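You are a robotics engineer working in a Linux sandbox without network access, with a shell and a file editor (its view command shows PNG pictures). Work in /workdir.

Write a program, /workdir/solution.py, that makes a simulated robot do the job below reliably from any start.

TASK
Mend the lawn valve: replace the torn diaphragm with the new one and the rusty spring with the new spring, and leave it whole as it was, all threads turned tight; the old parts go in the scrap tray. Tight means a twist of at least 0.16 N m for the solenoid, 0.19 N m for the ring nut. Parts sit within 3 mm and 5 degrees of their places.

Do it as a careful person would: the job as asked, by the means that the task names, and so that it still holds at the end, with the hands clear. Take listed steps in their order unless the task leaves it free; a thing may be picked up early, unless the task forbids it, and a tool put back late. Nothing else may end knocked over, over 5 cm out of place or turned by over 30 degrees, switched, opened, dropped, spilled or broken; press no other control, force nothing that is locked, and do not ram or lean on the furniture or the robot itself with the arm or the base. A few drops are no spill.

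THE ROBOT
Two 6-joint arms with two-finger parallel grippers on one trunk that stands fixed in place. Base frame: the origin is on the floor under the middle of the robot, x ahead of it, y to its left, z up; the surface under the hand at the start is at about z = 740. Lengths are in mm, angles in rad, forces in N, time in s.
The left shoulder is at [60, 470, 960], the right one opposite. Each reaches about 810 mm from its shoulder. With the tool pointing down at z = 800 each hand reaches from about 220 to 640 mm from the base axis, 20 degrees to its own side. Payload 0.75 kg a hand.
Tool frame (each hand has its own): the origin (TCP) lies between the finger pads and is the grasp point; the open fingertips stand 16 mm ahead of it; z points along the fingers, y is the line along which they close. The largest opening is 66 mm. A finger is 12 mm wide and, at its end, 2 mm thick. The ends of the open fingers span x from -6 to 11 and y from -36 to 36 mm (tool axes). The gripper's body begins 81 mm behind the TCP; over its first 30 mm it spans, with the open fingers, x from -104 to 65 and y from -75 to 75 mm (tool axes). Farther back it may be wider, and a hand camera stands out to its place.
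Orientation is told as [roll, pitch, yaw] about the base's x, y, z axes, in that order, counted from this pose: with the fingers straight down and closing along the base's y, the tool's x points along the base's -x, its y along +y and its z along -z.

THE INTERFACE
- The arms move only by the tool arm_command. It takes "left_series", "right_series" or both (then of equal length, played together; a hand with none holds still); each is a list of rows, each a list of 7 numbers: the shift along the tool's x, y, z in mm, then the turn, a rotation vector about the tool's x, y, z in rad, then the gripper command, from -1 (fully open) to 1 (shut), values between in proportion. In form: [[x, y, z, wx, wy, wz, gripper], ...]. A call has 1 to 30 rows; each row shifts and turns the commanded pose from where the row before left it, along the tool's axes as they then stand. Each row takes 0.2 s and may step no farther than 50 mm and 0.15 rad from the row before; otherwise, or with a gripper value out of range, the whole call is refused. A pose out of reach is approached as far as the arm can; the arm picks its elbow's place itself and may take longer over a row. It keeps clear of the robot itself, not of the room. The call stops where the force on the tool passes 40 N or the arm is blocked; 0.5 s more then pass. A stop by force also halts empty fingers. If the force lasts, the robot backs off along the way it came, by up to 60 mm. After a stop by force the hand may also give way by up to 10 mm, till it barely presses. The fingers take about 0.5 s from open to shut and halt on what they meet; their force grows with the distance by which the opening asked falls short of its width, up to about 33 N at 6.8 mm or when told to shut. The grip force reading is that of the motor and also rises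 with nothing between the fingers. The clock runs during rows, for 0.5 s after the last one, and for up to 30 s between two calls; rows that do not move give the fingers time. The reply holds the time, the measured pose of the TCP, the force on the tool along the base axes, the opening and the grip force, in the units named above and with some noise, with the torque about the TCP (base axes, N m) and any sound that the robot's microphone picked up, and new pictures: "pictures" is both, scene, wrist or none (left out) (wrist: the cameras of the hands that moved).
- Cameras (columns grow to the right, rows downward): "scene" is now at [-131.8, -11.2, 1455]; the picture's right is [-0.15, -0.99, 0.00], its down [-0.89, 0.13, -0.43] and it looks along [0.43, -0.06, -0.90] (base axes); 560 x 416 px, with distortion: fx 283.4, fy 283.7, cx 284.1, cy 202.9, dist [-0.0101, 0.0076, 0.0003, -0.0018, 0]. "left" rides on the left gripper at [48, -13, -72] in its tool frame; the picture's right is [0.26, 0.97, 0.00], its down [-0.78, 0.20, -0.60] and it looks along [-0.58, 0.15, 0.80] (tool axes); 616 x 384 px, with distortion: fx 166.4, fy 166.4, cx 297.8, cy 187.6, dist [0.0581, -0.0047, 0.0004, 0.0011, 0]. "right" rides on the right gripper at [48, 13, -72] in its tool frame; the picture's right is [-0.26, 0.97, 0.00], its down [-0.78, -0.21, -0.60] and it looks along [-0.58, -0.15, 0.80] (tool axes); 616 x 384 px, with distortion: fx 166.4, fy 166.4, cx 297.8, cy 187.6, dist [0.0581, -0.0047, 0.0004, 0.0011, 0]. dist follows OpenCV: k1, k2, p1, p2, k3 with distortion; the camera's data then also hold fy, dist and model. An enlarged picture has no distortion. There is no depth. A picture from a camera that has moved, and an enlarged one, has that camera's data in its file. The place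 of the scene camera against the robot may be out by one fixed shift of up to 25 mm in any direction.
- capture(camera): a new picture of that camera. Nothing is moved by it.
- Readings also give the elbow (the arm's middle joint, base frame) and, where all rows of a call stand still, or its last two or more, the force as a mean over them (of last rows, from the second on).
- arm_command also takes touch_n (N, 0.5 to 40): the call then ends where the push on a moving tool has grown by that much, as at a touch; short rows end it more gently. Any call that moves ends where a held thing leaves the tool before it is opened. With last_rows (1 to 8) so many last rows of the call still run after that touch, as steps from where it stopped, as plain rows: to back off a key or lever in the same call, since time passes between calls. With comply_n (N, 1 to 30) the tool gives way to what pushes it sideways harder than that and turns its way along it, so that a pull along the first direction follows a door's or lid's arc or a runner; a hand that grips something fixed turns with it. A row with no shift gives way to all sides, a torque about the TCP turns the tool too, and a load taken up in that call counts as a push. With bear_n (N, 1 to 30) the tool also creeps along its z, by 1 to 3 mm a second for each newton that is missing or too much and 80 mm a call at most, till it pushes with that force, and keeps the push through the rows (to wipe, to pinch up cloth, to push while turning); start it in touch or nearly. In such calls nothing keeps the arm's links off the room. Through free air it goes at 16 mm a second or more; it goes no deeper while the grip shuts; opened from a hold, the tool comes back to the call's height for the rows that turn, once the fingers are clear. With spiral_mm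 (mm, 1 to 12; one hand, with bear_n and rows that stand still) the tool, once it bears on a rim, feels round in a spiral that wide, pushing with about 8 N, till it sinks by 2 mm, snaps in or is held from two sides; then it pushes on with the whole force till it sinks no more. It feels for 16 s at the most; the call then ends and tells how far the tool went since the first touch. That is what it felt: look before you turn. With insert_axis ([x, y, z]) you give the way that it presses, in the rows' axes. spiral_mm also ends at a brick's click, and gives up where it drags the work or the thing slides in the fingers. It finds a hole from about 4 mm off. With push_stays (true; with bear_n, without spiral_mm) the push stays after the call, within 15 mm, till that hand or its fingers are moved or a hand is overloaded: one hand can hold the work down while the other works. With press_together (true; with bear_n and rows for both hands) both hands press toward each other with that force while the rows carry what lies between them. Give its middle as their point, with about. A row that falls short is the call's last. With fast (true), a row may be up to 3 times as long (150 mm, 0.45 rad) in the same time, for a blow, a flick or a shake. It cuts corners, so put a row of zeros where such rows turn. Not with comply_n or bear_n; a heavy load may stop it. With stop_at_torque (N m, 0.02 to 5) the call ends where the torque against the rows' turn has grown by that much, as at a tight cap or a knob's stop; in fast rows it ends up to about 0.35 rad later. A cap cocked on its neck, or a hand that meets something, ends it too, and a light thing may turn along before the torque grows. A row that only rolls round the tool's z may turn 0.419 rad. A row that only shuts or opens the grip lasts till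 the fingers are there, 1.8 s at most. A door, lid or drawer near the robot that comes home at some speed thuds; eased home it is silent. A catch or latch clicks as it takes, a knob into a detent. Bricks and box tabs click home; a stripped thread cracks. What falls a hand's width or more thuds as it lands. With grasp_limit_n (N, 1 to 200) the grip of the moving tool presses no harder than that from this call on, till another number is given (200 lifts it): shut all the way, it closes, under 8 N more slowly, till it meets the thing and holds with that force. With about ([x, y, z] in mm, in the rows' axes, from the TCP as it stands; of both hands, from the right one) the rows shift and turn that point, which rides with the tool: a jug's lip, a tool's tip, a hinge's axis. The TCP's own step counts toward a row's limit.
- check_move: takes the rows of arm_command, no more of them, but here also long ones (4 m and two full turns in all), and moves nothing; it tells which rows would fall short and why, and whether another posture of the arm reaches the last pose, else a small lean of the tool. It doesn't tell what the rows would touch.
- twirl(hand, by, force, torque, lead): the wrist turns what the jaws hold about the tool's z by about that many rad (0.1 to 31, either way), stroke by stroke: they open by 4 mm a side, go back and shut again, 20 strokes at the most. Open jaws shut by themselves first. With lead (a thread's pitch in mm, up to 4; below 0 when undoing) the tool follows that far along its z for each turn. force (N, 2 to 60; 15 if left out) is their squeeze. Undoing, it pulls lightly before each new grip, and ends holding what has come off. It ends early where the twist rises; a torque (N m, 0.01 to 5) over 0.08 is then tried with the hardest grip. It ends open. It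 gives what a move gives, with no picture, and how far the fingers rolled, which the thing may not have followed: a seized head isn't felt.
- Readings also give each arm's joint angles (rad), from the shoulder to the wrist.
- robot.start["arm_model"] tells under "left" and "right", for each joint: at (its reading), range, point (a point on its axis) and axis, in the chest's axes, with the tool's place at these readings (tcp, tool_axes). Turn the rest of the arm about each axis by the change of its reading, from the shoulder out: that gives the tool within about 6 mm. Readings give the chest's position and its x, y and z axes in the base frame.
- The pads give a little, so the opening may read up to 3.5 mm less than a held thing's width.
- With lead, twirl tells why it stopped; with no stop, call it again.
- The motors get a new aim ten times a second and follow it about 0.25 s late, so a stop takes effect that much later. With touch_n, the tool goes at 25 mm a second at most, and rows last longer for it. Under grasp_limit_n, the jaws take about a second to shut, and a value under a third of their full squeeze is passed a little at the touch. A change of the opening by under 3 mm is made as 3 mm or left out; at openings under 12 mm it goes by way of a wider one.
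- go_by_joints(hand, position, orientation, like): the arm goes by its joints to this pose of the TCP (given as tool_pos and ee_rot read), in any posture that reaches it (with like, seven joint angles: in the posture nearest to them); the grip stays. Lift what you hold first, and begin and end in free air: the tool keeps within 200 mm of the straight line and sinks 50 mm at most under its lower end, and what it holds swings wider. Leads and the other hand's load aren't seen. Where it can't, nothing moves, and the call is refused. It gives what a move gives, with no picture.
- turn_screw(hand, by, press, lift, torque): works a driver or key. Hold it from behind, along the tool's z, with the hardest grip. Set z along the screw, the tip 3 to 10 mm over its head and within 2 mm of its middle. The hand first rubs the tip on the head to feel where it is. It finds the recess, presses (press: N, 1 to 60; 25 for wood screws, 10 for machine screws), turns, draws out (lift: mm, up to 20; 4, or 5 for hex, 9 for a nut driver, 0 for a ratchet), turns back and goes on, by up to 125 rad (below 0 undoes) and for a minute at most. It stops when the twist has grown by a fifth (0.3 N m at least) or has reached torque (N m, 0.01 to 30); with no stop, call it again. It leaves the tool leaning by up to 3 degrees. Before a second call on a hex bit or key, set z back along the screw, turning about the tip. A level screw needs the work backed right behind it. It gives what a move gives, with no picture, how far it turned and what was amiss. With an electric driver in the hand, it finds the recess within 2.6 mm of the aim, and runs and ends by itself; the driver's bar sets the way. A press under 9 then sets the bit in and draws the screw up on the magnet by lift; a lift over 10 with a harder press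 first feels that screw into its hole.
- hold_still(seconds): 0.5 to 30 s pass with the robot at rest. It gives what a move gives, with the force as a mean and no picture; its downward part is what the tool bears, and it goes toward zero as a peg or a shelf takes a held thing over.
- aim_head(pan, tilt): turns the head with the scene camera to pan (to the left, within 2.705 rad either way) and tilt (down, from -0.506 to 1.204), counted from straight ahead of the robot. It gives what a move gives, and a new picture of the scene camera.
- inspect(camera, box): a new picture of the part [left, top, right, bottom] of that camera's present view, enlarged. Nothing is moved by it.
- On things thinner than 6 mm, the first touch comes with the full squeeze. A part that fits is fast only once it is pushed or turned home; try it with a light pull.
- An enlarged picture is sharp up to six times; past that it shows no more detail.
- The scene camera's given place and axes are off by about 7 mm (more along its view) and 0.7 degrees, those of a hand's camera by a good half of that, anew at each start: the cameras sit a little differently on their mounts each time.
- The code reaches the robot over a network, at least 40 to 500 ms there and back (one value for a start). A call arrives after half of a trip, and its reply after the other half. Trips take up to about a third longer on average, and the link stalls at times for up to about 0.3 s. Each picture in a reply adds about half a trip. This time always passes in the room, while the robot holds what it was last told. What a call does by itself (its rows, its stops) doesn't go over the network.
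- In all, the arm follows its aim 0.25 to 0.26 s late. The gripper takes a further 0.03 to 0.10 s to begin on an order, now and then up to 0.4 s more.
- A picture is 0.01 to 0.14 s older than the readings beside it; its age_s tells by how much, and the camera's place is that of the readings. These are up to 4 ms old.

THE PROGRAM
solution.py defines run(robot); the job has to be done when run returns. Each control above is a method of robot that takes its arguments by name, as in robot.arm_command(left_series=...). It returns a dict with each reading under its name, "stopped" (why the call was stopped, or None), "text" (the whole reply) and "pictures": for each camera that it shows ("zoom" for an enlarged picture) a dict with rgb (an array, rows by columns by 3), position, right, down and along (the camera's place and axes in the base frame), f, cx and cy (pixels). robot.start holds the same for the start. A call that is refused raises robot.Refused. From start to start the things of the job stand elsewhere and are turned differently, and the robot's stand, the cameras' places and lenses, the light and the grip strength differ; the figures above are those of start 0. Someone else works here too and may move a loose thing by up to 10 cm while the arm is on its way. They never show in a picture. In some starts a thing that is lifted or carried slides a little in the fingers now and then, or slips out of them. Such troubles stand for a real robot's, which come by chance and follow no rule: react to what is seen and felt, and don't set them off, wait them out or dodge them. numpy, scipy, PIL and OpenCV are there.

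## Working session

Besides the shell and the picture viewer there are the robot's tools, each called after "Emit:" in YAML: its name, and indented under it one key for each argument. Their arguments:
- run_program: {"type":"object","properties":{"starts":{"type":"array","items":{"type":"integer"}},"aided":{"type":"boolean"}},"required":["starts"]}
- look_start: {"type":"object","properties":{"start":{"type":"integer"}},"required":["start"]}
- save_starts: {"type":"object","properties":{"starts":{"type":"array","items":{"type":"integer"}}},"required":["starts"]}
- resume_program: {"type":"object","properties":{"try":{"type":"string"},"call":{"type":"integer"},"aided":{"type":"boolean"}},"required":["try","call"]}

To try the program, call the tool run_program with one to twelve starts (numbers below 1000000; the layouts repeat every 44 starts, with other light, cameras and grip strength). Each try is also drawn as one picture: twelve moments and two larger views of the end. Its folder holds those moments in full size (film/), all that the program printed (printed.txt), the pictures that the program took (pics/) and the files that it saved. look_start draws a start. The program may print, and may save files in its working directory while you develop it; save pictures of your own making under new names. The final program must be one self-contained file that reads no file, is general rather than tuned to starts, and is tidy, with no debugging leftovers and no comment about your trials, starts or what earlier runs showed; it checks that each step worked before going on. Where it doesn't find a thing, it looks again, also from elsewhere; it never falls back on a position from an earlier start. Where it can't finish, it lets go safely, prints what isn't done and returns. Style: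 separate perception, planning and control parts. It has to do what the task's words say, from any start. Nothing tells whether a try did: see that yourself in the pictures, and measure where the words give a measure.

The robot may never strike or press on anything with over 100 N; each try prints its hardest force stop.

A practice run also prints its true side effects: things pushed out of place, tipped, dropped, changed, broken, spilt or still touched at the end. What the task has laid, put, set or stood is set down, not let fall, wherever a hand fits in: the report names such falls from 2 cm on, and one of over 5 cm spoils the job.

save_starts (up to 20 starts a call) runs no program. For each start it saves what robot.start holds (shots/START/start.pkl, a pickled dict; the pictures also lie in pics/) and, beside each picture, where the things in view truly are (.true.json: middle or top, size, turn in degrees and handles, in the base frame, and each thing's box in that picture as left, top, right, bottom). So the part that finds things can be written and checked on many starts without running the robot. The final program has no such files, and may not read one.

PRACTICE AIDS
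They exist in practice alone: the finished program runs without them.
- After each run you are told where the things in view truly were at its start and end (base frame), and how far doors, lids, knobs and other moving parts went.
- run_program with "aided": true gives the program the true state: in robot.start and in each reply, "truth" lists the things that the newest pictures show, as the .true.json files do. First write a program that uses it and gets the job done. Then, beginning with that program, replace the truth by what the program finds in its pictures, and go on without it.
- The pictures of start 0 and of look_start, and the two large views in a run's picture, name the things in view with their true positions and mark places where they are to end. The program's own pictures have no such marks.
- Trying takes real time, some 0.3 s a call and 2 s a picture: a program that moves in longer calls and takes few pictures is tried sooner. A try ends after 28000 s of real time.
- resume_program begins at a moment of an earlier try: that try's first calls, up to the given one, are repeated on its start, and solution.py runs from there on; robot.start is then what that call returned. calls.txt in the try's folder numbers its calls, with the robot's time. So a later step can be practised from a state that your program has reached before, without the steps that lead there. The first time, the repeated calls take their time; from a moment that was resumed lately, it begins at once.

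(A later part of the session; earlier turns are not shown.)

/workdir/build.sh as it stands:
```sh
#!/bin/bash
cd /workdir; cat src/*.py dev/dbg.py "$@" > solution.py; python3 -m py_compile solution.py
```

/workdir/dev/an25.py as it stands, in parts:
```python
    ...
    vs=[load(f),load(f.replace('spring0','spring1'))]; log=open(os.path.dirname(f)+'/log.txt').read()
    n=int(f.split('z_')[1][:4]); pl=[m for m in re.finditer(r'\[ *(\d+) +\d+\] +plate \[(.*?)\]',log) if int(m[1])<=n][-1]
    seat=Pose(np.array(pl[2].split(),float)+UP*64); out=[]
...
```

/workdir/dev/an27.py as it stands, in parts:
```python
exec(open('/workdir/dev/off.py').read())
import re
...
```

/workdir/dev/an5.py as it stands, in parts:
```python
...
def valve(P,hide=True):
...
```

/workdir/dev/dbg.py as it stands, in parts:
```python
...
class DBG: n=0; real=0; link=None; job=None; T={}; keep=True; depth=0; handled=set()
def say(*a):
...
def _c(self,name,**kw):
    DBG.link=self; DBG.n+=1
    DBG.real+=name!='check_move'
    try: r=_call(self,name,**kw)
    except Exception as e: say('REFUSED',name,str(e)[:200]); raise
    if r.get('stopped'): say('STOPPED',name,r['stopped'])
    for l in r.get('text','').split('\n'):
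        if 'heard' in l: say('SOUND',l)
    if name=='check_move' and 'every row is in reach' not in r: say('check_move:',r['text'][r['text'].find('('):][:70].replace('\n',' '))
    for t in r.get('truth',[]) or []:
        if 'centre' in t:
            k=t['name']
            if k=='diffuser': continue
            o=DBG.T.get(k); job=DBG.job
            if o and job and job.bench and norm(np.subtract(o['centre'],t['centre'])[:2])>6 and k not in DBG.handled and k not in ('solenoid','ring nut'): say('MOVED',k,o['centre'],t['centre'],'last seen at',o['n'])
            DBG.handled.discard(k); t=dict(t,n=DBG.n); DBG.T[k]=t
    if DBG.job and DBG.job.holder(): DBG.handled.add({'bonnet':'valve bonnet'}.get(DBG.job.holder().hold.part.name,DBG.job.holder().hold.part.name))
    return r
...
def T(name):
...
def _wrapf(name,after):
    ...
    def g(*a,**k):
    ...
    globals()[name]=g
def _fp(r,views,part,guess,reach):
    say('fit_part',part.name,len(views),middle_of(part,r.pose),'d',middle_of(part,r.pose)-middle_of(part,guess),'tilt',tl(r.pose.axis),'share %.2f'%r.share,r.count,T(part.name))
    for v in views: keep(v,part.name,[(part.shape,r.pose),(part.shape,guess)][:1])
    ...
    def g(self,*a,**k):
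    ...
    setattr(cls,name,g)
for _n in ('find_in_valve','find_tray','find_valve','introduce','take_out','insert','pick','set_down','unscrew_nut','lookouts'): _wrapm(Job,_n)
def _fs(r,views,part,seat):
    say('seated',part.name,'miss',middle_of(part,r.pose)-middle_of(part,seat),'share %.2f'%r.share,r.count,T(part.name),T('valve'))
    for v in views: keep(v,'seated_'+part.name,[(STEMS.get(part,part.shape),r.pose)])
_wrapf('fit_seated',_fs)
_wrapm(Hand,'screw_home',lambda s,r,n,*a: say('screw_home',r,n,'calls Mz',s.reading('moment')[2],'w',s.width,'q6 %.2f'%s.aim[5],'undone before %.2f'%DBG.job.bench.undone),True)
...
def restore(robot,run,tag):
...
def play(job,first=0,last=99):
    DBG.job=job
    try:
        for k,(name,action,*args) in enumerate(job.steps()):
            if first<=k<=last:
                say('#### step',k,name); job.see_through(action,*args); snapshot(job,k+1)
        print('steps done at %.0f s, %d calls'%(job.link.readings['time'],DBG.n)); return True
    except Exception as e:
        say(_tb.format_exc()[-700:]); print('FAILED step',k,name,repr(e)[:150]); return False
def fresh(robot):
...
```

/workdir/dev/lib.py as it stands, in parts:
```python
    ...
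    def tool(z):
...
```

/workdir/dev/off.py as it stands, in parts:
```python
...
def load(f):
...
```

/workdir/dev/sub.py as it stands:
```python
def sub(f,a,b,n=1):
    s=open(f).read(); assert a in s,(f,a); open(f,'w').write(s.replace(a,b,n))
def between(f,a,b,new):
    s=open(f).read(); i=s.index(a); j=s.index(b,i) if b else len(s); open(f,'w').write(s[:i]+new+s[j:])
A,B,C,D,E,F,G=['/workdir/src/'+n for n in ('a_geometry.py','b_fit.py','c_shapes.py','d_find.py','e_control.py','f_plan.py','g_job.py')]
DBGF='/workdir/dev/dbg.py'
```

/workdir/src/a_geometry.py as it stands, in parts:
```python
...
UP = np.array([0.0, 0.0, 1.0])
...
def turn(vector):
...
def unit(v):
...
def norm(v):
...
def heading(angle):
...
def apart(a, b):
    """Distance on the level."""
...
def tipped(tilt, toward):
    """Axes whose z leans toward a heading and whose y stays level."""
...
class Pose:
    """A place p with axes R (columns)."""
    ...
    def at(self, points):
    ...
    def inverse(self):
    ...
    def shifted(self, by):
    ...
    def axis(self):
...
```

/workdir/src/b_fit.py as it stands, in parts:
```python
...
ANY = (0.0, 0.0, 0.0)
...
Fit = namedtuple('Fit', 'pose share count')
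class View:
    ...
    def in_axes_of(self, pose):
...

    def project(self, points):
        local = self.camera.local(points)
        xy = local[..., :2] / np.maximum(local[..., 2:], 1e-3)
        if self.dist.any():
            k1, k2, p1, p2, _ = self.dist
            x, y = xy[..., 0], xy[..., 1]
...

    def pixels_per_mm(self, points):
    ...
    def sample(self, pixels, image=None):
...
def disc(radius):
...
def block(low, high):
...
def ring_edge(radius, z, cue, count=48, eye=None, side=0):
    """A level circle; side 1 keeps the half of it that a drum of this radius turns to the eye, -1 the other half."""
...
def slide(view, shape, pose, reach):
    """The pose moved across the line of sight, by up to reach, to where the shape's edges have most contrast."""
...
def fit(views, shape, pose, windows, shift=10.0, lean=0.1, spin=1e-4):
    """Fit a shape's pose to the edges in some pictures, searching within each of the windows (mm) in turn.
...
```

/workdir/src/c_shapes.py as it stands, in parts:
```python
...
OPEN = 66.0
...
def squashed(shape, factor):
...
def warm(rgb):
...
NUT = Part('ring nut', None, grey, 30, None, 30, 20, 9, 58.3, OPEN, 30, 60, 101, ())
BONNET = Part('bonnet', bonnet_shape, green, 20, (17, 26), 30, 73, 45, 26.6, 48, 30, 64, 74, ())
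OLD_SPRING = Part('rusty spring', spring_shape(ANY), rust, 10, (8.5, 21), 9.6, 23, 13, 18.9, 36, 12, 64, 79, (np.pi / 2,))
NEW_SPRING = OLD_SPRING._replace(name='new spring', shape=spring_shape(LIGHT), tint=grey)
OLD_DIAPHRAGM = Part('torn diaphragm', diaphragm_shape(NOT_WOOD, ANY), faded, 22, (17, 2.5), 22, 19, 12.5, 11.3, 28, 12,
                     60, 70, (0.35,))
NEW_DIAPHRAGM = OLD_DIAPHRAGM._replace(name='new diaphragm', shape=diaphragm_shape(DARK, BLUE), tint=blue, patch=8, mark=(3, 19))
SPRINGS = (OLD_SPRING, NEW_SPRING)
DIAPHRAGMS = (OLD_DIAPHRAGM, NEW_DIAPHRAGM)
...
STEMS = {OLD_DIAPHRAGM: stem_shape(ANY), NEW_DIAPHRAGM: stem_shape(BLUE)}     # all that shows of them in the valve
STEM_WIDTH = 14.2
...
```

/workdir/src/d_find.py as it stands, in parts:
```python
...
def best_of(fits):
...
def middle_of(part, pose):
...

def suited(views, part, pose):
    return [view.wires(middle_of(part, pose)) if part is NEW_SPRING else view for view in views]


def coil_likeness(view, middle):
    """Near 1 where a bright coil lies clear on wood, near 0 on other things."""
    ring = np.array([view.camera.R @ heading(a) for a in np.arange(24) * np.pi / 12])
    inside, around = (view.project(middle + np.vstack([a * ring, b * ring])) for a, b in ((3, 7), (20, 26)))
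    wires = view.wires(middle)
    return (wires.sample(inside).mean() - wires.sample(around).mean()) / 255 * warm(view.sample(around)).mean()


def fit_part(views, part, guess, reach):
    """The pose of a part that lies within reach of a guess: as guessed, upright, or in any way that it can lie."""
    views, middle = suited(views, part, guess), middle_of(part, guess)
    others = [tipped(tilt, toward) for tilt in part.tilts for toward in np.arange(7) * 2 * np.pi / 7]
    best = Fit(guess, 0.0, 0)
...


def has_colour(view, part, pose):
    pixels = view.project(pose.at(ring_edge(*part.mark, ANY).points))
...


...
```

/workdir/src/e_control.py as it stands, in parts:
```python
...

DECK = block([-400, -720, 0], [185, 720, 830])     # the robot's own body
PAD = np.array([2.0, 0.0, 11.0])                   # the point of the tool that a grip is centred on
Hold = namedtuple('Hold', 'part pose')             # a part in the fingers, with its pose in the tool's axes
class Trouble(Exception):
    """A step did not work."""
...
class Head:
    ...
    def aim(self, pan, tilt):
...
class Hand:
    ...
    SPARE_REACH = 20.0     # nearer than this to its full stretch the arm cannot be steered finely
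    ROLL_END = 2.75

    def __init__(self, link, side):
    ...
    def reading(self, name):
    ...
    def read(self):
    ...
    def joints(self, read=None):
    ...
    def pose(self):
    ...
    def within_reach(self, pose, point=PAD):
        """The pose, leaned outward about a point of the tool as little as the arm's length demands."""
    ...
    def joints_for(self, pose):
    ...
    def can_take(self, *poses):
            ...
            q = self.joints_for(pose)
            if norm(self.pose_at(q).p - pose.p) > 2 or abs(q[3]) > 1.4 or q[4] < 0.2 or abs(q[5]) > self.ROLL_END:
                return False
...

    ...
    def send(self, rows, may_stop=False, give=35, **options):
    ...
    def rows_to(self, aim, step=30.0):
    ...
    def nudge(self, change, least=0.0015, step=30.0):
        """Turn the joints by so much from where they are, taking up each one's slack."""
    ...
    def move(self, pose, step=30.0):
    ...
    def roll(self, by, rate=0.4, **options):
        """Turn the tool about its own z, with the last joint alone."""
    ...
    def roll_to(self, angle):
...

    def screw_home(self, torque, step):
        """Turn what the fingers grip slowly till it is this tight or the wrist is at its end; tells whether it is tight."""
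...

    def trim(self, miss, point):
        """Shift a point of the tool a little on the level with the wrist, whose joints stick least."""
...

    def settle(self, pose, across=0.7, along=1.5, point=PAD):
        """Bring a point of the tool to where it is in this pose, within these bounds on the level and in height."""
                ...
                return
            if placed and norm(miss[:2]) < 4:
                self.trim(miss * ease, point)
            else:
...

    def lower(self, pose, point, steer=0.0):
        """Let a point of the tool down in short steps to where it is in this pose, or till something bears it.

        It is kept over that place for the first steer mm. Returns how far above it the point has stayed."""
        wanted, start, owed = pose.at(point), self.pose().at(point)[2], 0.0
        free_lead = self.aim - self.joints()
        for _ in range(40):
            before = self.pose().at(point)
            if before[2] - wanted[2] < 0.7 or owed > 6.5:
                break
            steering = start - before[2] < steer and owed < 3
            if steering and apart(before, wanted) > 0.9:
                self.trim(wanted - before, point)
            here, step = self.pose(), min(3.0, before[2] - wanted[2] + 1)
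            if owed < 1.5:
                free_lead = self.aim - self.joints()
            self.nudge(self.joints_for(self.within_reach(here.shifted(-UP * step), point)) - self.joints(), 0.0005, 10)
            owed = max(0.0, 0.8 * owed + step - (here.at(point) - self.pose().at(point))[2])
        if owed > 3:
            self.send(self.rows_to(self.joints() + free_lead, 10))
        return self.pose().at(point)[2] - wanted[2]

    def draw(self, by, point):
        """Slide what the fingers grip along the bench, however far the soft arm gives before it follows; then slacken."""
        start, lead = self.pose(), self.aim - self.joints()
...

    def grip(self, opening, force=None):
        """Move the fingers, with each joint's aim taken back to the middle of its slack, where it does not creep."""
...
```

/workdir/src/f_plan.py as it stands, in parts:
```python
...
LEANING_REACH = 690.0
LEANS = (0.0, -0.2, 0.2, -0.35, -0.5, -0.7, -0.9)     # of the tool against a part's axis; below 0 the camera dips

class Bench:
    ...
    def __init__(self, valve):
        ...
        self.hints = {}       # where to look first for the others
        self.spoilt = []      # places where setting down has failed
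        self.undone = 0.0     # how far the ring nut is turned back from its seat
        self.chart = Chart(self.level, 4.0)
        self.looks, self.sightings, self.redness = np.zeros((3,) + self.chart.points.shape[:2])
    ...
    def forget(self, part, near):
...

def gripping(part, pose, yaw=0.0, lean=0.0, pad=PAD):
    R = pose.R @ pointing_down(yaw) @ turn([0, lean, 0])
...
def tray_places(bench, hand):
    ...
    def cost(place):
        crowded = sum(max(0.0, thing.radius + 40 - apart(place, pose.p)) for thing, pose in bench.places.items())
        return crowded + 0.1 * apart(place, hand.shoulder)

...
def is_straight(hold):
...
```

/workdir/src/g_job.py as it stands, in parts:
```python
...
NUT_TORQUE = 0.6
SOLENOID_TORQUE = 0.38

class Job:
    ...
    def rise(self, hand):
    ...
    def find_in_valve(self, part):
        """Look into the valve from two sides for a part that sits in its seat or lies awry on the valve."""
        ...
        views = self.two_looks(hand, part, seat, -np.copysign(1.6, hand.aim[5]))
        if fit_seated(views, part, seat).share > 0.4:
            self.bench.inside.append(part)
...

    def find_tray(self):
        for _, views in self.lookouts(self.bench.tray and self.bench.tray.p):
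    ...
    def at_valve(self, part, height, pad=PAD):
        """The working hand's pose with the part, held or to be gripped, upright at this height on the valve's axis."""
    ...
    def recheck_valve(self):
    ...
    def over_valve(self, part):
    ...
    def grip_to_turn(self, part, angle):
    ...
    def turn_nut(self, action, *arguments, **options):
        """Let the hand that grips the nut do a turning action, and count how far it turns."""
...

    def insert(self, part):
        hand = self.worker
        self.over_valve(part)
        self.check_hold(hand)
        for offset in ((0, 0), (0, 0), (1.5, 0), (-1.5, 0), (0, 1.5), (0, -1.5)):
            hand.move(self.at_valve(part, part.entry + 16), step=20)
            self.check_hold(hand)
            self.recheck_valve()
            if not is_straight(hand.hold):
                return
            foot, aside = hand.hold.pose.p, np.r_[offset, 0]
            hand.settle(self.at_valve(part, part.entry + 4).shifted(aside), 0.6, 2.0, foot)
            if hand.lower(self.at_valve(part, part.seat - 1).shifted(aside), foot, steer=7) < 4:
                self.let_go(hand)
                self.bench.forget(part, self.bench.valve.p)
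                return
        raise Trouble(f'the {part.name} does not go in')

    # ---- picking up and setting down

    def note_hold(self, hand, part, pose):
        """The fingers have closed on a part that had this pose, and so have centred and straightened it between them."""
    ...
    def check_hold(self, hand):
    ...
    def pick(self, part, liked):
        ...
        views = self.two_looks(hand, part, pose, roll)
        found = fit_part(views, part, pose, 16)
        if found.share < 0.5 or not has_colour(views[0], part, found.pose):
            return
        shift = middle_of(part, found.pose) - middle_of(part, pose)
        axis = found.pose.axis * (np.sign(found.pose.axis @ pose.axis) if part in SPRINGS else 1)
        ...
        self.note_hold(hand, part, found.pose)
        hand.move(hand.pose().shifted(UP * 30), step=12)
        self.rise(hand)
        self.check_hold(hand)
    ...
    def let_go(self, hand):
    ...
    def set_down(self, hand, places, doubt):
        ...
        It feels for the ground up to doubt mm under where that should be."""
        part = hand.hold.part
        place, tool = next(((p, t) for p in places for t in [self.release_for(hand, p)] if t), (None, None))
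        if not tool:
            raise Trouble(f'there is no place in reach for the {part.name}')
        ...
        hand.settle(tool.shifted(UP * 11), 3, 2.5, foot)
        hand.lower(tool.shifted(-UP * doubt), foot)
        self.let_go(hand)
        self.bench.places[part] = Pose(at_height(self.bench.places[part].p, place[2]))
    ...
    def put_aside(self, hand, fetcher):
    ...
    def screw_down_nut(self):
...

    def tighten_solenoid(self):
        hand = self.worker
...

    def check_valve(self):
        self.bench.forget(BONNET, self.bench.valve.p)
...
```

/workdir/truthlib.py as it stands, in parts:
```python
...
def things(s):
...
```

```bash
cd /workdir && grep -v "orange plug" runs/039_start43/log.txt | awk '/step 8/{f=1} /step 9/{f=0} f' | cut -c1-190; grep -v "orange plug" runs/039_start2/log.txt | awk '/step 8/{f=1} /step 9/{f=0} f' | cut -c1-190 | tail -9; grep -h "lowered" runs/039_*/log.txt | awk '{for(i=1;i<=NF;i++) if($i=="short") printf "%s ",$(i+1)}'
```

```text
[ 547  590] #### step 8 put the bonnet back
[ 547  590] > pick bonnet right
[ 548  590]  grasp right (array([ 519. , -149.8,  798.2]), 'tilt', array([0., 0.]), 'roll -0.1') cost 0.01 1 checks
[ 555  599]  fit_part bonnet 2 [ 516.  -152.   778.3] d [-1.2 -1.2 -0.5] tilt [-0.2  0.1] share 0.96 224 T[515, -155, 759] y-64.0 t0
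[ 561  606]  gripped right [ 517.2 -150.5  797.4] tilt [-0.2  0.2] w 26.7 32.8 F [-5.1 -4.2 -0.1] M [0.15, -0.04, -0.09] lag [ -1 -22  32   4 -24   5] q6 -0.11
[ 564  609]  fit_held bonnet pinch [ 1.3 -0.1 12.3] d [-0.4 -0.1  1.6] lean 0.3 was 0.1 share 0.96 99 w 26.7 T[514, -156, 895] y-64.0 t0
[ 564  609] > insert bonnet
[ 566  612]  plate [414.2 -32.1 742.2] d [0.  0.1] yaw 69.8 share 1.00 78 T[413, -36, 775] y-114.0 t0
[ 567  612]  fit_held bonnet pinch [ 1.1 -0.2 12.9] d [-0.2 -0.1  0.6] lean -0.1 was 0.3 share 0.96 99 w 26.7 T[413, -34, 896] y-114.0 t1
[ 569  613]  fit_held bonnet pinch [ 1.1 -0.2 13. ] d [-0.1 -0.   0.1] lean -0.2 was -0.1 share 0.97 99 w 26.7 T[417, -34, 859] y-115.0 t1
[ 570  613]  plate [413.9 -32.  742.2] d [-0.3  0.1] yaw 69.8 share 1.00 76 T[413, -36, 775] y-114.0 t0
[ 581  623]  settle took 11
[ 592  632]  lowered short 4.7 in 11 calls, off [2.3 4. ]
[ 592  632]   right [416.8 -29.  868. ] tilt [ 0.7 -0.6] w 26.7 33.1 F [ 9.  10.6 -0.4] M [-0.21, 0.18, 0.05] lag [  0 -45  34  10 -24  -3] q6 -1.27
[ 593  633]  MOVED lawn valve body [413.0, -36.0, 775.0] [408.0, -43.0, 775.0] last seen at 592
[ 593  633]  MOVED new diaphragm [414.0, -35.0, 810.0] [409.0, -43.0, 809.0] last seen at 592
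[ 593  633]  MOVED new spring [414.0, -34.0, 816.0] [408.0, -43.0, 815.0] last seen at 592
[ 594  633]  fit_held bonnet pinch [ 1.1 -0.2 13.4] d [ 0.  -0.   0.4] lean -0.7 was -0.2 share 0.96 99 w 26.7 T[414, -35, 852] y-115.0 t1
[ 595  633]  plate [409.8 -39.  742.2] d [-4.1 -7. ] yaw 70.0 share 1.00 71 T[408, -43, 775] y-114.0 t0
[ 604  641]  settle took 9
[ 616  651]  lowered short 2.8 in 12 calls, off [0.6 0. ]
[ 616  651]   right [411.3 -39.4 866.4] tilt [-0.  -0.7] w 26.7 32.8 F [0.7 0.  3.4] M [-0.05, 0.02, 0.02] lag [  0 -22  32   7 -21  -1] q6 -1.27
[ 618  654] > find_in_valve bonnet
[ 620  654]  plate [409.3 -38.7 742.2] d [-0.4  0.2] yaw 70.0 share 1.00 90 T[408, -43, 775] y-114.0 t0
[ 623  656]  seated bonnet miss [ 0.4  0.  -0.8] share 1.00 225 T[408, -42, 823] y-116.0 t0 T[408, -43, 775] y-114.0 t0
[ 623  656] === stash 9 at call 623
[ 486  650]  fit_held bonnet pinch [ 1.6  0.2 14.7] d [-0.3  0.1  0.5] lean -1.2 was -1.2 share 0.98 103 w 26.6 T[475, 93, 897] y-95.0 t2
[ 488  652]  fit_held bonnet pinch [ 1.5  0.2 14.9] d [-0.1  0.   0.2] lean -1.4 was -1.2 share 0.95 103 w 26.6 T[472, 98, 851] y-95.0 t1
[ 489  652]  plate [472.3  93.4 741.8] d [ 0.4 -0.2] yaw 85.6 share 1.00 81 T[473, 96, 775] y-95.0 t0
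[ 504  670]  lowered short 3.8 in 9 calls, off [-1.   2.4]
[ 504  670]   left [473.   95.4 868.5] tilt [ 0.1 -0.7] w 27.2 33.0 F [-8.1  8.3 -0.9] M [-0.04, -0.12, -0.06] lag [  2  -7  15   4 -10   3] q6 0.68
[ 506  673] > find_in_valve bonnet
[ 508  674]  plate [471.9  94.3 741.8] d [-0.3  0.9] yaw 85.6 share 1.00 94 T[473, 96, 775] y-95.0 t0
[ 511  677]  seated bonnet miss [-0.8  1.2  2.2] share 0.99 224 T[473, 96, 826] y-96.0 t4 T[473, 96, 775] y-95.0 t0
[ 511  677] === stash 9 at call 511
9.3 0.0 -1.4 8.2 0.1 0.6 0.8 -1.4 6.1 0.1 -0.9 0.9 2.6 -1.4 0.2 3.8 6.2 0.2 -0.3 8.7 9.3 14.2 15.2 15.0 14.4 17.9 6.7 -0.4 -0.8 4.6 -0.9 -0.6 0.4 -0.1 7.1 -1.2 -0.1 23.2 -0.1 6.2 0.4 -1.5 3.7 1.5 0.3 6.0 -1.7 4.3 7.1 0.6 7.0 -0.7 1.2 8.9 0.2 1.8 5.8 -2.9 3.6 4.5 5.3 -0.6 -0.4 -1.3 6.6 -0.0 -0.0 7.3 7.2 0.6 8.9 7.5 -1.1 16.2 15.2 18.8 2.7 4.7 2.8 4.8 -0.7 -0.1 8.0 0.9 8.4 1.9 0.2 -0.7 4.8 -0.9 0.1 7.5 -0.3 -0.5 -0.5 2.2 8.1 -0.7 -0.8 8.7 0.0 0.0 -1.1 0.6 
```

```bash
cd /workdir && cp -r src dev/src_039 && cat > /tmp/e1.py <<'E'
exec(open('/workdir/dev/sub.py').read())
sub(B,'''    def project(self, points):''','''    def glints(self, place):
        """The view, with the dark gaps filled between the bright wires of a coil at this place."""
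        scale = min(float(self.pixels_per_mm(place)), 20.0)
        light = cv2.morphologyEx(self.rgb.min(2).astype(np.float32), cv2.MORPH_CLOSE, disc(scale))
        view = copy.copy(self)
        view.smooth = cv2.GaussianBlur(np.dstack([light] * 3), (0, 0), 1.2)
        return view

    def around(self, place, *radii):
        """The pixels of circles round a place that face the camera."""
        ring = np.array([self.camera.R @ heading(a) for a in np.arange(24) * np.pi / 12])
        return self.project(place + np.vstack([radius * ring for radius in radii]))

    def is_dark_around(self, place):
        return np.percentile(self.sample(self.around(place, 16)).mean(-1), 75) < 0.45 * np.percentile(self.smooth.mean(-1), 90)

    def project(self, points):''')
between(D,'def suited(','def fit_part(','''def suited(views, part, pose):
    """The new spring mirrors what is round it: it shows by its stripes on wood, and by its glint in the dark valve."""
    middle = middle_of(part, pose)
    if part is not NEW_SPRING:
        return views
    return [view.glints(middle) if view.is_dark_around(middle) else view.wires(middle) for view in views]


def coil_likeness(view, middle):
    """Near 1 where a bright coil lies clear on wood, near 0 on other things."""
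    inside, around, wires = view.around(middle, 3, 7), view.around(middle, 20, 26), view.wires(middle)
    return (wires.sample(inside).mean() - wires.sample(around).mean()) / 255 * warm(view.sample(around)).mean()


''')
between(D,'def has_colour(',None,'''def has_look(view, part, pose):
    """Whether what has been fitted has the part's colour, or the new spring's wires."""
    if part is NEW_SPRING:
        return coil_likeness(view, middle_of(part, pose)) > 0.45
    pixels = view.project(pose.at(ring_edge(*part.mark, ANY).points))
    return view.sample(pixels, part.tint(view.smooth).astype(np.float32)).mean() > 0.3


def is_convincing(view, part, found):
    enough = found.share > 0.35 and found.count >= 50 if part is NEW_SPRING else found.share > 0.6
    return enough and has_look(view, part, found.pose)


def fit_seated(views, part, seat):
    """A part's pose near its seat in the valve; the share is zero unless it is down in that seat."""
    views, shape, lean = suited(views, part, seat), STEMS.get(part, part.shape), 0.1 if part in SPRINGS else 0.01
    found = best_of(fit(views, shape, seat.shifted(UP * rise), (4, 2, 1.2, 0.8), 4.0, lean) for rise in (0, 5))
    miss = middle_of(part, found.pose) - middle_of(part, seat)
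    return found if norm(miss[:2]) < 2.7 and -3.5 < miss[2] < 1.3 else found._replace(share=0.0)


def fit_held(view, part, held, width):
    """A held part's pose in the tool's axes; the fingers keep it midway between them.

    One picture hardly tells depth and lean, so these are left as they were unless the part is seen to have slid."""
    view, = suited([view.in_axes_of(view.tool)], part, held)
    shape = squashed(part.shape, (width + 0.9) / STEM_WIDTH) if part in DIAPHRAGMS else part.shape
    firm = 0.25 if part in SPRINGS else 1.0
    found = fit([view], shape, held, (2.5, 1.5, 0.8), (1.5, 0.3, firm), (0.01, 0.04 * firm))
    if found.share < 0.7:
        for lean in (0, -0.2, 0.2):
            start = held @ Pose(UP * part.pinch, turn([0, lean, 0])) @ Pose(-UP * part.pinch)
            other = fit([view], shape, slide(view, shape, start, 10), (4, 2, 1.2, 0.8), (4, 1, 4), (0.02, 0.2))
            if other.share > max(found.share + 0.15, 0.62) and abs(other.pose.at(UP * part.pinch)[1]) < 1.5:
                found = other
    return found
''')
E
python3 /tmp/e1.py; cat > dev/an28.py <<'E'
exec(open('/workdir/dev/off.py').read())
np.set_printoptions(precision=1,suppress=True,linewidth=200)
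import re
for part in (NEW_SPRING,NEW_DIAPHRAGM,BONNET):
  nm=part.name.replace(' ','_'); out=[]
  for f in sorted(glob.glob('/workdir/runs/039_*/z_*seated_%s0.pkl'%nm)):
    vs=[load(f),load(f.replace(nm+'0',nm+'1'))]; log=open(os.path.dirname(f)+'/log.txt').read()
    n=int(f.split('z_')[1][:4]); pl=[m for m in re.finditer(r'\[ *(\d+) +\d+\] +plate \[(.*?)\]',log) if int(m[1])<=n][-1]
    seat=Pose(np.array(pl[2].split(),float)+UP*part.seat); r=fit_seated(vs,part,seat); m=middle_of(part,r.pose)-middle_of(part,seat)
    out.append('%s:%.1f,z%.1f,t%.0f,%.2f'%(f.split('/')[-2][9:],norm(m[:2]),m[2],np.degrees(r.pose.tilt),r.share)+(str([int(v.is_dark_around(middle_of(part,seat))) for v in vs]) if part is NEW_SPRING else ''))
    if not r.share:
        r=fit_part(vs,part,seat.shifted(UP*8),16); out.append('AWRY %s t%.0f %.2f'%(middle_of(part,r.pose)-middle_of(part,seat),np.degrees(r.pose.tilt),r.share))
  print(part.name,*out,sep='  ')
print('dark?',[int(v.is_dark_around(middle_of(NEW_SPRING,v.poses[0]))) for f in sorted(glob.glob('/workdir/runs/039_*/z_*held_new_spring0.pkl')) for v in [load(f)]])
for n in (337,371,397):
    v=load('039_start26/z_%04d_held'%n); g=load('039_start26/z_0273_held'); H=g.tool.inverse()@g.poses[0]
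    r=fit_held(v,NEW_DIAPHRAGM,H,11.5); print(n,r.pose.at(UP*12.5),np.degrees(np.arctan2(r.pose.axis[0],-r.pose.axis[2])),r.share)
E
python3 dev/an28.py
```

```text
new spring  0:0.6,z-1.2,t4,0.81[1, 1]  2:0.3,z-0.8,t4,0.81[1, 1]  29:1.1,z-1.4,t3,0.80[1, 1]  30:1.7,z5.6,t12,0.00[1, 1]  AWRY [-0.  -1.6  5.4] t12 0.57  39:1.1,z-1.6,t7,0.65[1, 1]  4:0.6,z-1.7,t3,0.84[1, 1]  43:1.6,z-1.7,t4,0.73[1, 1]  5:1.9,z-0.8,t5,0.84[1, 1]  6:1.8,z-0.7,t4,0.73[1, 1]  9:0.5,z-1.6,t4,0.75[1, 1]
new diaphragm  0:0.7,z-0.4,t0,1.00  2:0.8,z-0.7,t0,0.94  29:0.9,z-1.4,t0,0.99  30:0.3,z-0.4,t0,0.93  39:0.2,z-0.2,t0,0.95  4:1.0,z-1.4,t0,0.98  43:0.7,z0.2,t0,0.96  5:0.5,z-1.1,t0,0.99  6:0.4,z-0.2,t0,0.99  9:0.3,z-0.5,t0,0.98
bonnet  0:0.7,z-0.8,t0,0.96  0:0.5,z-0.5,t0,0.94  2:1.5,z2.0,t4,0.00  AWRY [-0.8  1.1  2.4] t3 0.78  2:0.6,z-0.8,t0,0.89  29:0.6,z-1.7,t0,0.93  29:0.3,z-0.9,t0,0.88  39:0.3,z-0.3,t0,0.88  39:0.5,z-0.5,t0,0.93  4:0.6,z-1.1,t0,0.87  4:0.7,z-1.2,t0,0.92  43:0.5,z-0.8,t0,0.97  43:0.3,z-0.3,t0,0.88  5:0.5,z-0.6,t0,0.98  6:0.8,z-0.1,t0,0.92  6:0.9,z0.0,t0,0.88  9:0.4,z-1.0,t0,0.96  9:0.5,z-0.4,t0,0.90
dark? [0, 0, 0, 0, 0, 0, 0, 0, 0, 0, 0, 0, 0, 0, 0, 0, 0, 0, 1, 0, 0, 0, 0, 0, 0, 0, 1, 1, 0, 0, 0, 0, 0, 0, 0, 0, 0, 0, 0, 0, 0, 0, 0, 0]
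337 [ 0.9 -0.2  9.9] 8.534333478100915 0.8651685393258427
371 [-1.7 -0.3 10.1] -3.595211123576702 0.8732394366197183
397 [-1.6 -0.1  9. ] 2.9675101985531276 1.0
```

```bash
cd /workdir && cat > /tmp/e2.py <<'E'
exec(open('/workdir/dev/sub.py').read())
between(B,'    def is_dark_around(','    def project(','')
between(D,'def suited(','def coil_likeness(','''def suited(views, part, pose, in_valve=False):
    """The pictures and the shape by which a part shows best; the new spring mirrors whatever is round it."""
    if part is NEW_SPRING:
        views = [(view.glints if in_valve else view.wires)(middle_of(part, pose)) for view in views]
    return views, STEMS.get(part, part.shape) if in_valve else part.shape


''')
between(D,'def fit_part(',None,'''def fit_part(views, part, guess, reach, in_valve=False):
    """The pose of a part that lies within reach of a guess: as guessed, upright, or in any way that it can lie."""
    (views, shape), middle = suited(views, part, guess, in_valve), middle_of(part, guess)
    others = [tipped(tilt, toward) for tilt in part.tilts for toward in np.arange(7) * 2 * np.pi / 7]
    best = Fit(guess, 0.0, 0)
    for attitude in [guess.R] + [np.eye(3)] * (guess.tilt > 0.05) + others:
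        start = slide(views[0], shape, Pose(middle - attitude[:, 2] * part.height / 2, attitude), reach)
        found = fit(views, shape, start, (4, 2, 1.2, 0.8), 6.0, 0.15)
        if found.pose.tilt < 0.1:
            found = fit(views, shape, Pose(middle_of(part, found.pose) - UP * part.height / 2), (1.5, 0.8), 6.0, 0.01)
        if found.count >= 25 and found.share > best.share + (0.06 if best.pose.tilt < 0.1 else 0):
            best = found
        if best.share > 0.85:
            break
    return best


def has_look(view, part, pose, in_valve=False):
    """Whether what has been fitted has the part's colour, or the new spring's wires."""
    if part is NEW_SPRING:
        return in_valve or coil_likeness(view, middle_of(part, pose)) > 0.45
    pixels = view.project(pose.at(ring_edge(*part.mark, ANY).points))
    return view.sample(pixels, part.tint(view.smooth).astype(np.float32)).mean() > 0.3


def is_convincing(view, part, found):
    enough = found.share > 0.35 and found.count >= 50 if part is NEW_SPRING else found.share > 0.6
    return enough and has_look(view, part, found.pose)


def fit_in_valve(views, part, guess):
    """The pose of a part that is upright in the valve at about this place, or else lies awry on it."""
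    shown, shape = suited(views, part, guess, True)
    lean = 0.1 if part in SPRINGS else 0.01
    found = best_of(fit(shown, shape, guess.shifted(UP * rise), (4, 2, 1.2, 0.8), 4.0, lean) for rise in (0, 5))
    return found if found.share > 0.6 else best_of([found, fit_part(views, part, guess.shifted(UP * 6), 16, True)])


def is_seated(part, pose, seat):
    miss = middle_of(part, pose) - middle_of(part, seat)
    return norm(miss[:2]) < 2.7 and -3.5 < miss[2] < 1.3 and pose.tilt < 0.2


def fit_held(view, part, held, width):
    """A held part's pose in the tool's axes; the fingers keep it midway between them.

    One picture hardly tells a spring's depth and lean, so these are left as they were unless it is seen to have slid."""
    (view,), shape = suited([view.in_axes_of(view.tool)], part, held)
    shape = squashed(shape, (width + 0.9) / STEM_WIDTH) if part in DIAPHRAGMS else shape
    give = 0.25 if part in SPRINGS else 1.0
    found = fit([view], shape, held, (2.5, 1.5, 0.8), (1.5, 0.3, give), (0.01, 0.04 * give))
    if found.share < 0.7:
        for lean in (0, -0.2, 0.2):
            start = held @ Pose(UP * part.pinch, turn([0, lean, 0])) @ Pose(-UP * part.pinch)
            other = fit([view], shape, slide(view, shape, start, 10), (4, 2, 1.2, 0.8), (4, 1, 4), (0.02, 0.2))
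            if other.share > max(found.share + 0.15, 0.62) and abs(other.pose.at(UP * part.pinch)[1]) < 1.5:
                found = other
    return found
''')
sub(C,"9.6, 23, 13, 18.9, 36, 12, 64, 79","9.6, 23, 13, 18.9, 36, 24, 64, 79")
# control
sub(E,"    ROLL_END = 2.75\n","    ROLL_END = 2.75        # of the wrist's strokes\n")
sub(E,"or q[4] < 0.2 or abs(q[5]) > self.ROLL_END:","or q[4] < 0.2 or abs(q[5]) > self.ROLL_END + 0.2:")
between(E,'    def screw_home(','    def trim(','''    def screw_home(self, torque, step, end=-ROLL_END):
        """Turn what the fingers grip slowly till it is this tight or the wrist is at the end; tells whether it is tight."""
        while True:
            for _ in range(8):
                self.roll(step)
                if -self.pose().axis @ self.reading('moment') > torque:
                    return True
            if self.aim[5] < end + 0.05:
                return False
            self.roll(min(1.45, self.aim[5] - end), 0.05, may_stop=True, stop_at_torque=0.15)

''')
sub(E,'''                return
            if placed and norm(miss[:2]) < 4:''','''                return
            if self.reading('contact_force')[2] > 20:
                raise Trouble(f'something is in the way of the {self.side} hand')
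            if placed and norm(miss[:2]) < 4:''')
between(E,'    def lower(','    def draw(','''    def lower(self, pose, point, steer=0.0):
        """Let a point of the tool down in short steps to where it is in this pose, or till something bears it.

        The wrist keeps it finely over that place for the first steer mm. Returns how far above it the point has stayed."""
        wanted, start, owed = pose.at(point), self.pose().at(point)[2], 0.0
        free_lead = self.aim - self.joints()
        for _ in range(40):
            before = self.pose().at(point)
            if before[2] - wanted[2] < 0.7 or owed > 6.5:
                break
            if start - before[2] < steer and owed < 3 and apart(before, wanted) > 0.9:
                self.trim(wanted - before, point)
            here, step = self.pose(), min(3.0, before[2] - wanted[2] + 1)
            aside = (wanted - here.at(point)) * [1, 1, 0]
            aside = unit(aside) * np.clip(norm(aside) - 0.8, 0, 2.5)
            if owed < 1.5:
                free_lead = self.aim - self.joints()
            self.nudge(self.joints_for(self.within_reach(here.shifted(aside - UP * step), point)) - self.joints(), 0.0005, 10)
            owed = max(0.0, 0.8 * owed + step - (here.at(point) - self.pose().at(point))[2])
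        if owed > 3:
            self.send(self.rows_to(self.joints() + free_lead, 10))
        return self.pose().at(point)[2] - wanted[2]

''')
# planning
sub(F,"LEANS = (0.0, -0.2, 0.2, -0.35, -0.5, -0.7, -0.9) ","LEANS = (0.0, -0.2, 0.2, -0.35, 0.35, -0.5, 0.5, -0.7, 0.7, -0.9) ")
sub(F,"        self.spoilt = []      # places where setting down has failed\n","        self.spoilt = []      # places where setting down has failed\n        self.mistaken = []    # parts, each with a place where something else has been taken for it\n")
sub(F,'''            return True
        return any(apart(place, pose.p) < 0.8 * thing.radius for thing, pose in self.places.items())''','''            return True
        return (any(apart(place, pose.p) < 0.8 * thing.radius for thing, pose in self.places.items())
                or sum(thing is part and apart(place, wrong) < 25 for thing, wrong in self.mistaken) > 1)''')
sub(F,'''def gripping(''','''def lifted(tool, part):
    """The pose to which the hand first lifts a part: off the bench, and out from under the edge of the robot's body."""
    return tool.shifted([max(0.0, DECK_EDGE + part.radius + 20 - tool.at(PAD)[0]), 0, 30])


def gripping(''')
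sub(E,"DECK = block([-400, -720, 0], [185, 720, 830])     # the robot's own body\nPAD = np.array([2.0, 0.0, 11.0])                   # the point","DECK_EDGE = 185.0\nDECK = block([-400, -720, 0], [DECK_EDGE, 720, 830])     # the robot's own body\nPAD = np.array([2.0, 0.0, 11.0])                         # the point")
# job
sub(G,"SOLENOID_TORQUE = 0.38","SOLENOID_TORQUE = 0.4")
between(G,"        if fit_seated(views, part, seat).share > 0.4:","    def find_tray(",'''        found = fit_in_valve(views, part, seat)
        if found.share < 0.5 or not has_look(views[0], part, found.pose, True):
            return False
        if is_seated(part, found.pose, seat):
            self.bench.inside.append(part)
        else:
            self.bench.places[part] = found.pose
        return True

''')
between(G,"    def insert(","    # ---- picking up",'''    def insert(self, part):
        """Let the held part down into the valve; where it will not go, it is set aside to be gripped anew."""
        hand = self.worker
        for offset in (0, 1.3, -1.3):
            self.over_valve(part)
            self.check_hold(hand)
            if not is_straight(hand.hold):
                return
            hand.move(self.at_valve(part, part.entry + 16), step=20)
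            self.recheck_valve()
            foot, aside = hand.hold.pose.p, offset * heading(hand.pose().yaw)
            hand.settle(self.at_valve(part, part.entry + 4).shifted(aside), 0.6, 2.0, foot)
            if hand.lower(self.at_valve(part, part.seat - 1).shifted(aside), foot, steer=7) < 5:
                self.let_go(hand)
                self.bench.forget(part, self.bench.valve.p)
                return
            hand.move(self.at_valve(part, part.entry + 10), step=8)
        self.put_aside(hand, hand)
        raise Trouble(f'the {part.name} does not go in')

''')
sub(G,'''        found = fit_part(views, part, pose, 16)
        if found.share < 0.5 or not has_colour(views[0], part, found.pose):
            return
''','''        in_valve = apart(middle_of(part, pose), bench.valve.p) < 15
        found = fit_in_valve(views, part, pose) if in_valve else fit_part(views, part, pose, 16)
        if found.share < 0.5 or not has_look(views[0], part, found.pose, in_valve):
            bench.mistaken.append((part, pose.p))
            return
''')
sub(G,"        hand.move(hand.pose().shifted(UP * 30), step=12)\n","        hand.move(lifted(hand.pose(), part), step=12)\n")
sub(G,'''        part = hand.hold.part
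        place, tool = next(''','''        part = hand.hold.part
        self.rise(hand)
        place, tool = next(''')
sub(G,'''        hand.lower(tool.shifted(-UP * doubt), foot)
''','''        if all(hand.lower(tool.shifted(-UP * doubt), foot) > doubt + leeway for leeway in (5, 10)):
            raise Trouble(f'something is in the way of the {part.name}')
''')
between(G,"    def tighten_solenoid(","    def check_valve(",'''    def seat_nut_anew(self):
        hand = self.worker
        self.grip_to_turn(NUT, 0.0)
        self.turn_nut(hand.roll, -2.0, may_stop=True, stop_at_torque=1.0)
        hand.grip(OPEN)
        self.rise(hand)
        self.screw_down_nut()

    def tighten_solenoid(self):
        """The solenoid takes a twist only while the nut clamps the bonnet, which otherwise turns along with it."""
        hand = self.worker
        for stroke in (0.25, 0.25, 0.25, 2 * hand.ROLL_END):
            angle = max(1.0, stroke / 2)
            self.grip_to_turn(BONNET, angle)
            tight = hand.screw_home(SOLENOID_TORQUE, 0.007, angle - stroke)
            if not tight:
                hand.roll_to(angle)
            hand.grip(BONNET.opening)
            self.rise(hand)
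            if tight:
                return True
            self.seat_nut_anew()
        raise Trouble('the solenoid does not get tight')

''')
sub(DBGF,"def _fp(r,views,part,guess,reach):","def _fp(r,views,part,guess,reach,*a):")
sub(DBGF,"_wrapf('fit_seated',_fs)","_wrapf('fit_in_valve',_fs)")
sub(DBGF,"'share %.2f'%r.share,r.count,T(part.name),T('valve'))","'t%.0f share %.2f'%(np.degrees(r.pose.tilt),r.share),r.count,'look',has_look(views[0],part,r.pose,True),T(part.name),T('valve'))")
sub(DBGF,"if k=='diffuser': continue","if k in ('diffuser','orange plug','orange lead'): continue")
sub(DBGF,"'set_down','unscrew_nut',","'set_down','unscrew_nut','seat_nut_anew',")
E
python3 /tmp/e2.py && grep -n "has_colour\|fit_seated" src/*.py dev/dbg.py
```

```text
(no output)
```

```bash
cd /workdir && cat > /tmp/e3.py <<'E'
exec(open('/workdir/dev/sub.py').read())
sub(G,'''        for stroke in (0.25, 0.25, 0.25, 2 * hand.ROLL_END):
            angle = max(1.0, stroke / 2)
            self.grip_to_turn(BONNET, angle)
            tight = hand.screw_home(SOLENOID_TORQUE, 0.007, angle - stroke)
            if not tight:
                hand.roll_to(angle)
''','''        for start, end in ((1.0, 0.75), (1.0, 0.75), (hand.ROLL_END, -hand.ROLL_END)):
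            self.grip_to_turn(BONNET, start)
            tight = hand.screw_home(SOLENOID_TORQUE, 0.007, end)
''')
sub(F,'''        return crowded + 0.1 * apart(place, hand.shoulder)''','''        return crowded + 0.1 * apart(place, hand.shoulder) + sum(100 for bad in bench.spoilt if apart(place, bad) < 25)''')
E
python3 /tmp/e3.py; cat > dev/x3.py <<'E'
def run(robot):
    job=restore(robot,'039_start3',6); DBG.job=job; b=job.bench
    places=dict(b.places)
    for part in (OLD_DIAPHRAGM,OLD_SPRING,NEW_SPRING,NEW_DIAPHRAGM,BONNET):
        say('ABSENT',part.name,job.find_in_valve(part)); b.places=dict(places); b.inside=[]
    play(job,6)
E
./build.sh dev/x3.py
```

```text
(no output)
```

Emit:
resume_program:
  try: "039_start3"
  call: 316
  aided: true

```text
start 3: the program ran to its end; ended at 953 s after 303 calls; force stops 0; side effects: none; picture: runs/042_start3/film.png
truly, at the start (base frame, mm): lawn valve body middle [316.0, 8.0, 775.0], turned -75.0 degrees; new spring middle [238.0, 366.0, 760.0], turned -33.0 degrees; valve bonnet middle [316.0, 8.0, 823.0], turned -75.0 degrees; solenoid middle [316.0, 8.0, 856.0], turned -75.0 degrees; ring nut middle [316.0, 8.0, 810.0], turned -75.0 degrees; scrap top [275.0, -297.0, 744.0], turned -68.0 degrees; valve spares board middle [265.0, 288.0, 744.0], turned -100.0 degrees; diffuser middle [210.0, -150.0, 752.0], turned -79.0 degrees; scrap tray middle [275.0, -297.0, 754.0], turned -68.0 degrees; leaflet middle [639.0, 4.0, 873.0], turned -93.0 degrees; diffuser middle [410.0, -470.0, 752.0], turned -4.0 degrees; carbon mini cartridge middle [530.0, -510.0, 783.0], turned 10.0 degrees
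truly, at the end (base frame, mm): lawn valve body middle [316.0, 8.0, 775.0], turned -75.0 degrees; new diaphragm middle [316.0, 8.0, 809.0], turned 121.0 degrees; new spring middle [316.0, 8.0, 815.0], turned 153.0 degrees; valve bonnet middle [316.0, 8.0, 823.0], turned -76.0 degrees; solenoid middle [316.0, 8.0, 856.0], turned -76.0 degrees; ring nut middle [316.0, 8.0, 810.0], turned 45.0 degrees; torn diaphragm middle [250.0, -269.0, 754.0], turned -94.0 degrees; rusty spring middle [274.0, -329.0, 755.0], turned -120.0 degrees; scrap top [275.0, -297.0, 744.0], turned -68.0 degrees; diffuser middle [410.0, -470.0, 752.0], turned -4.0 degrees; scrap tray middle [275.0, -297.0, 754.0], turned -68.0 degrees; valve spares board middle [267.0, 290.0, 744.0], turned -100.0 degrees; carbon mini cartridge middle [530.0, -510.0, 783.0], turned 10.0 degrees; diffuser middle [210.0, -150.0, 752.0], turned -79.0 degrees
Trying again: neither hand can get at the new diaphragm.
steps done at 952 s, 619 calls
```

```bash
cd /workdir && grep -vE "plate|gripped|stash" runs/042_start3/log.txt | cut -c1-175 | head -64
```

```text
[ 316  493] > find_in_valve torn diaphragm
[ 324  505]  fit_part torn diaphragm 2 [313.5  12.2 815.3] d [-3.4 -1.3 -2.4] tilt [18.7 -9. ] share 0.60 95 T[250, -269, 754] y-94.0 t0
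[ 324  505]  seated torn diaphragm miss [-3.4 -1.3  3.6] t21 share 0.60 95 look False T[250, -269, 754] y-94.0 t0 T[316, 8, 775] y-75.0 t0
[ 324  505] ABSENT torn diaphragm False
[ 324  505] > find_in_valve rusty spring
[ 329  514]  fit_part rusty spring 2 [320.2  15.4 825.3] d [3.6 2.1 1.6] tilt [79.9 70.6] share 0.42 128 T[274, -329, 755] y-120.0 t0
[ 329  514]  seated rusty spring miss [3.6 2.1 7.6] t107 share 0.42 128 look False T[274, -329, 755] y-120.0 t0 T[316, 8, 775] y-75.0 t0
[ 329  514] ABSENT rusty spring False
[ 329  514] > find_in_valve new spring
[ 334  522]  fit_part new spring 2 [316.   13.  811.5] d [ -0.2  -0.1 -12.3] tilt [0.  0.1] share 0.55 128 T[238, 366, 760] y-33.0 t0
[ 334  522]  seated new spring miss [ 0.6  0.1 -6.2] t6 share 0.55 128 look True T[238, 366, 760] y-33.0 t0 T[316, 8, 775] y-75.0 t0
[ 334  522] ABSENT new spring True
[ 334  522] > find_in_valve new diaphragm
[ 339  532]  fit_part new diaphragm 2 [327.4  10.6 820.9] d [10.9 -2.9  3.1] tilt [-26.5 -13.6] share 0.22 88 
[ 339  532]  seated new diaphragm miss [10.9 -2.9  9.1] t30 share 0.22 88 look False  T[316, 8, 775] y-75.0 t0
[ 339  532] ABSENT new diaphragm False
[ 339  532] > find_in_valve bonnet
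[ 344  541]  fit_part bonnet 2 [315.8  12.8 848.8] d [0. 0. 0.] tilt [-0.  0.] share 0.00 0 T[428, 146, 759] y-137.0 t0
[ 344  541]  seated bonnet miss [-6.3 -1.2 12.6] t0 share 0.08 220 look False T[428, 146, 759] y-137.0 t0 T[316, 8, 775] y-75.0 t0
[ 344  541] ABSENT bonnet False
[ 344  541] #### step 6 put in the new diaphragm
[ 344  541] > pick new diaphragm left
[ 344  541]  TROUBLE in pick neither hand can get at the new diaphragm
[ 345  543] > lookouts 
[ 349  547] fit_part new diaphragm 1 [193.3 271.1 758.5] d [-2.7  1.1  6.8] tilt [-5.5 -9.9] share 0.87 82 T[196, 267, 757] y123.0 t25
[ 349  547] > pick new diaphragm left
[ 350  547]  grasp left (array([194.4, 272.5, 772.5]), 'tilt', array([-5.6, 18.8]), 'roll -2.2') cost 6.20 1 checks
[ 352  556]  fit_part new diaphragm 1 [194.6 268.  759.3] d [ 1.3 -3.1  0.8] tilt [ -3.6 -24.3] share 0.89 110 T[196, 267, 757] y123.0 t25
[ 352  556] > pick new diaphragm left
[ 353  556]  grasp left (array([198.3, 269.7, 772. ]), 'tilt', array([-7.5, 15.7]), 'roll 1.0') cost 6.70 1 checks
[ 356  565]  fit_part new diaphragm 1 [197.1 268.4 758.3] d [ 2.5  0.4 -1. ] tilt [ -3.1 -21.9] share 0.91 99 T[196, 267, 757] y123.0 t25
[ 371  586]  MOVED new diaphragm [195.0, 268.0, 757.0] [226.0, 270.0, 786.0] last seen at 370
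[ 373  588]  fit_held new diaphragm pinch [ 1.5  0.3 10.7] d [-0.7  0.3 -0.1] lean 38.6 was 40.3 share 0.98 54 w 11.8 T[229, 271, 919] y124.0 t21
[ 373  588] places new diaphragm [[468, 288], [420, 40], [248, -72], [336, 164]]
[ 373  588] > set_down left  
[ 377  595]  fit_held new diaphragm pinch [ 1.5  0.3 10.7] d [-0. -0. -0.] lean 38.7 was 38.6 share 1.00 54 w 11.8 T[469, 285, 788] y74.0 t1
[ 378  597]  MOVED leaflet [644.0, 3.0, 873.0] [653.0, 0.0, 873.0] last seen at 377
[ 386  606]  lowered short 6.4 in 8 calls, off [0.8 0.8]
[ 386  606]   left [474.  282.9 759.6] tilt [27.6 26.9] w 11.8 10.5 F [ 4.2 -3.9  6.3] M [-0.39, -0.67, -0.15] lag [ 11  -9  -1   1 -11   4] q6 -0.28
[ 388  609] > pick new diaphragm left
[ 389  609]  grasp left (array([470.5, 287.8, 765.8]), 'tilt', array([0., 0.]), 'roll -0.1') cost 0.01 1 checks
[ 394  617]  fit_part new diaphragm 2 [467.8 289.6 750.9] d [-1.   0.8 -0.9] tilt [-0.4  0.2] share 0.73 252 T[468, 287, 750] y74.0 t0
[ 401  628]  fit_held new diaphragm pinch [ 1.7  0.1 11.4] d [-1.1  0.1  1.4] lean 0.8 was 0.0 share 1.00 79 w 11.8 T[466, 288, 916] y74.0 t0
[ 401  628] > insert new diaphragm
[ 404  633]  fit_held new diaphragm pinch [ 1.8  0.1 11.2] d [ 0.1 -0.  -0.1] lean 0.6 was 0.8 share 0.75 79 w 11.8 T[315, 8, 920] y120.0 t1
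[ 419  653]  lowered short -0.2 in 8 calls, off [1.1 0.5]
[ 419  653]   left [319.5  14.7 824.8] tilt [-1.4  0. ] w 11.8 10.7 F [0.7 1.6 2.4] M [0.08, 0.02, 0.04] lag [ -5  -4 -10  -1   4  -4] q6 1.31
[ 421  656] > find_in_valve new diaphragm
[ 426  660]  seated new diaphragm miss [-1.2 -0.2 -0.7] t0 share 0.86 96 look True T[315, 8, 810] y121.0 t0 T[316, 8, 775] y-75.0 t0
[ 426  660] #### step 7 put in the new spring
[ 426  660] > pick new spring left
[ 427  660]  check_move: (row 6: the arm would meet the robot's body; short by 33.0 mm and 0.0 
[ 428  660]  grasp left (array([238.5, 377.2, 766.4]), 'tilt', array([ 0.2, -0. ]), 'roll -2.5') cost 0.40 2 checks
[ 435  677]  fit_part new spring 2 [237.8 371.3 763. ] d [-2.7 -6.2  9.1] tilt [ 0.4 -0.5] share 0.80 128 T[239, 368, 760] y-34.0 t0
[ 435  677] > pick new spring left
[ 436  677]  check_move: (row 3: the arm would meet the robot's body; short by 15.0 mm and 0.0 
[ 437  677]  grasp left (array([235.7, 370.7, 775.4]), 'tilt', array([ 0.4, -0.5]), 'roll -2.4') cost 0.34 2 checks
[ 442  686]  fit_part new spring 2 [237.1 371.1 763.3] d [-0.7 -0.2  0.3] tilt [ 0.2 -1.1] share 0.76 128 T[239, 368, 760] y-34.0 t0
[ 448  695]  fit_held new spring pinch [ 3.1 -0.2 10.1] d [ 1.  -0.2  0.2] lean 0.5 was -0.2 share 0.69 54 w 19.0 T[239, 371, 919] y-32.0 t0
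[ 448  695] > insert new spring
[ 452  705]  fit_held new spring pinch [ 3.4 -0.2 10.1] d [ 0.2 -0.   0. ] lean 0.8 was 0.5 share 0.73 55 w 19.0 T[320, 12, 909] y151.0 t1
[ 473  732]  lowered short 1.0 in 14 calls, off [ 0.9 -0.7]
[ 473  732]   left [320.9  14.1 829.3] tilt [-1.2  0.8] w 19.0 22.0 F [-2.4  4.9  4.5] M [-0.16, -0.07, -0.06] lag [ 6 -6 -5  2 -2 -1] q6 1.32
[ 475  735] > find_in_valve new spring
```

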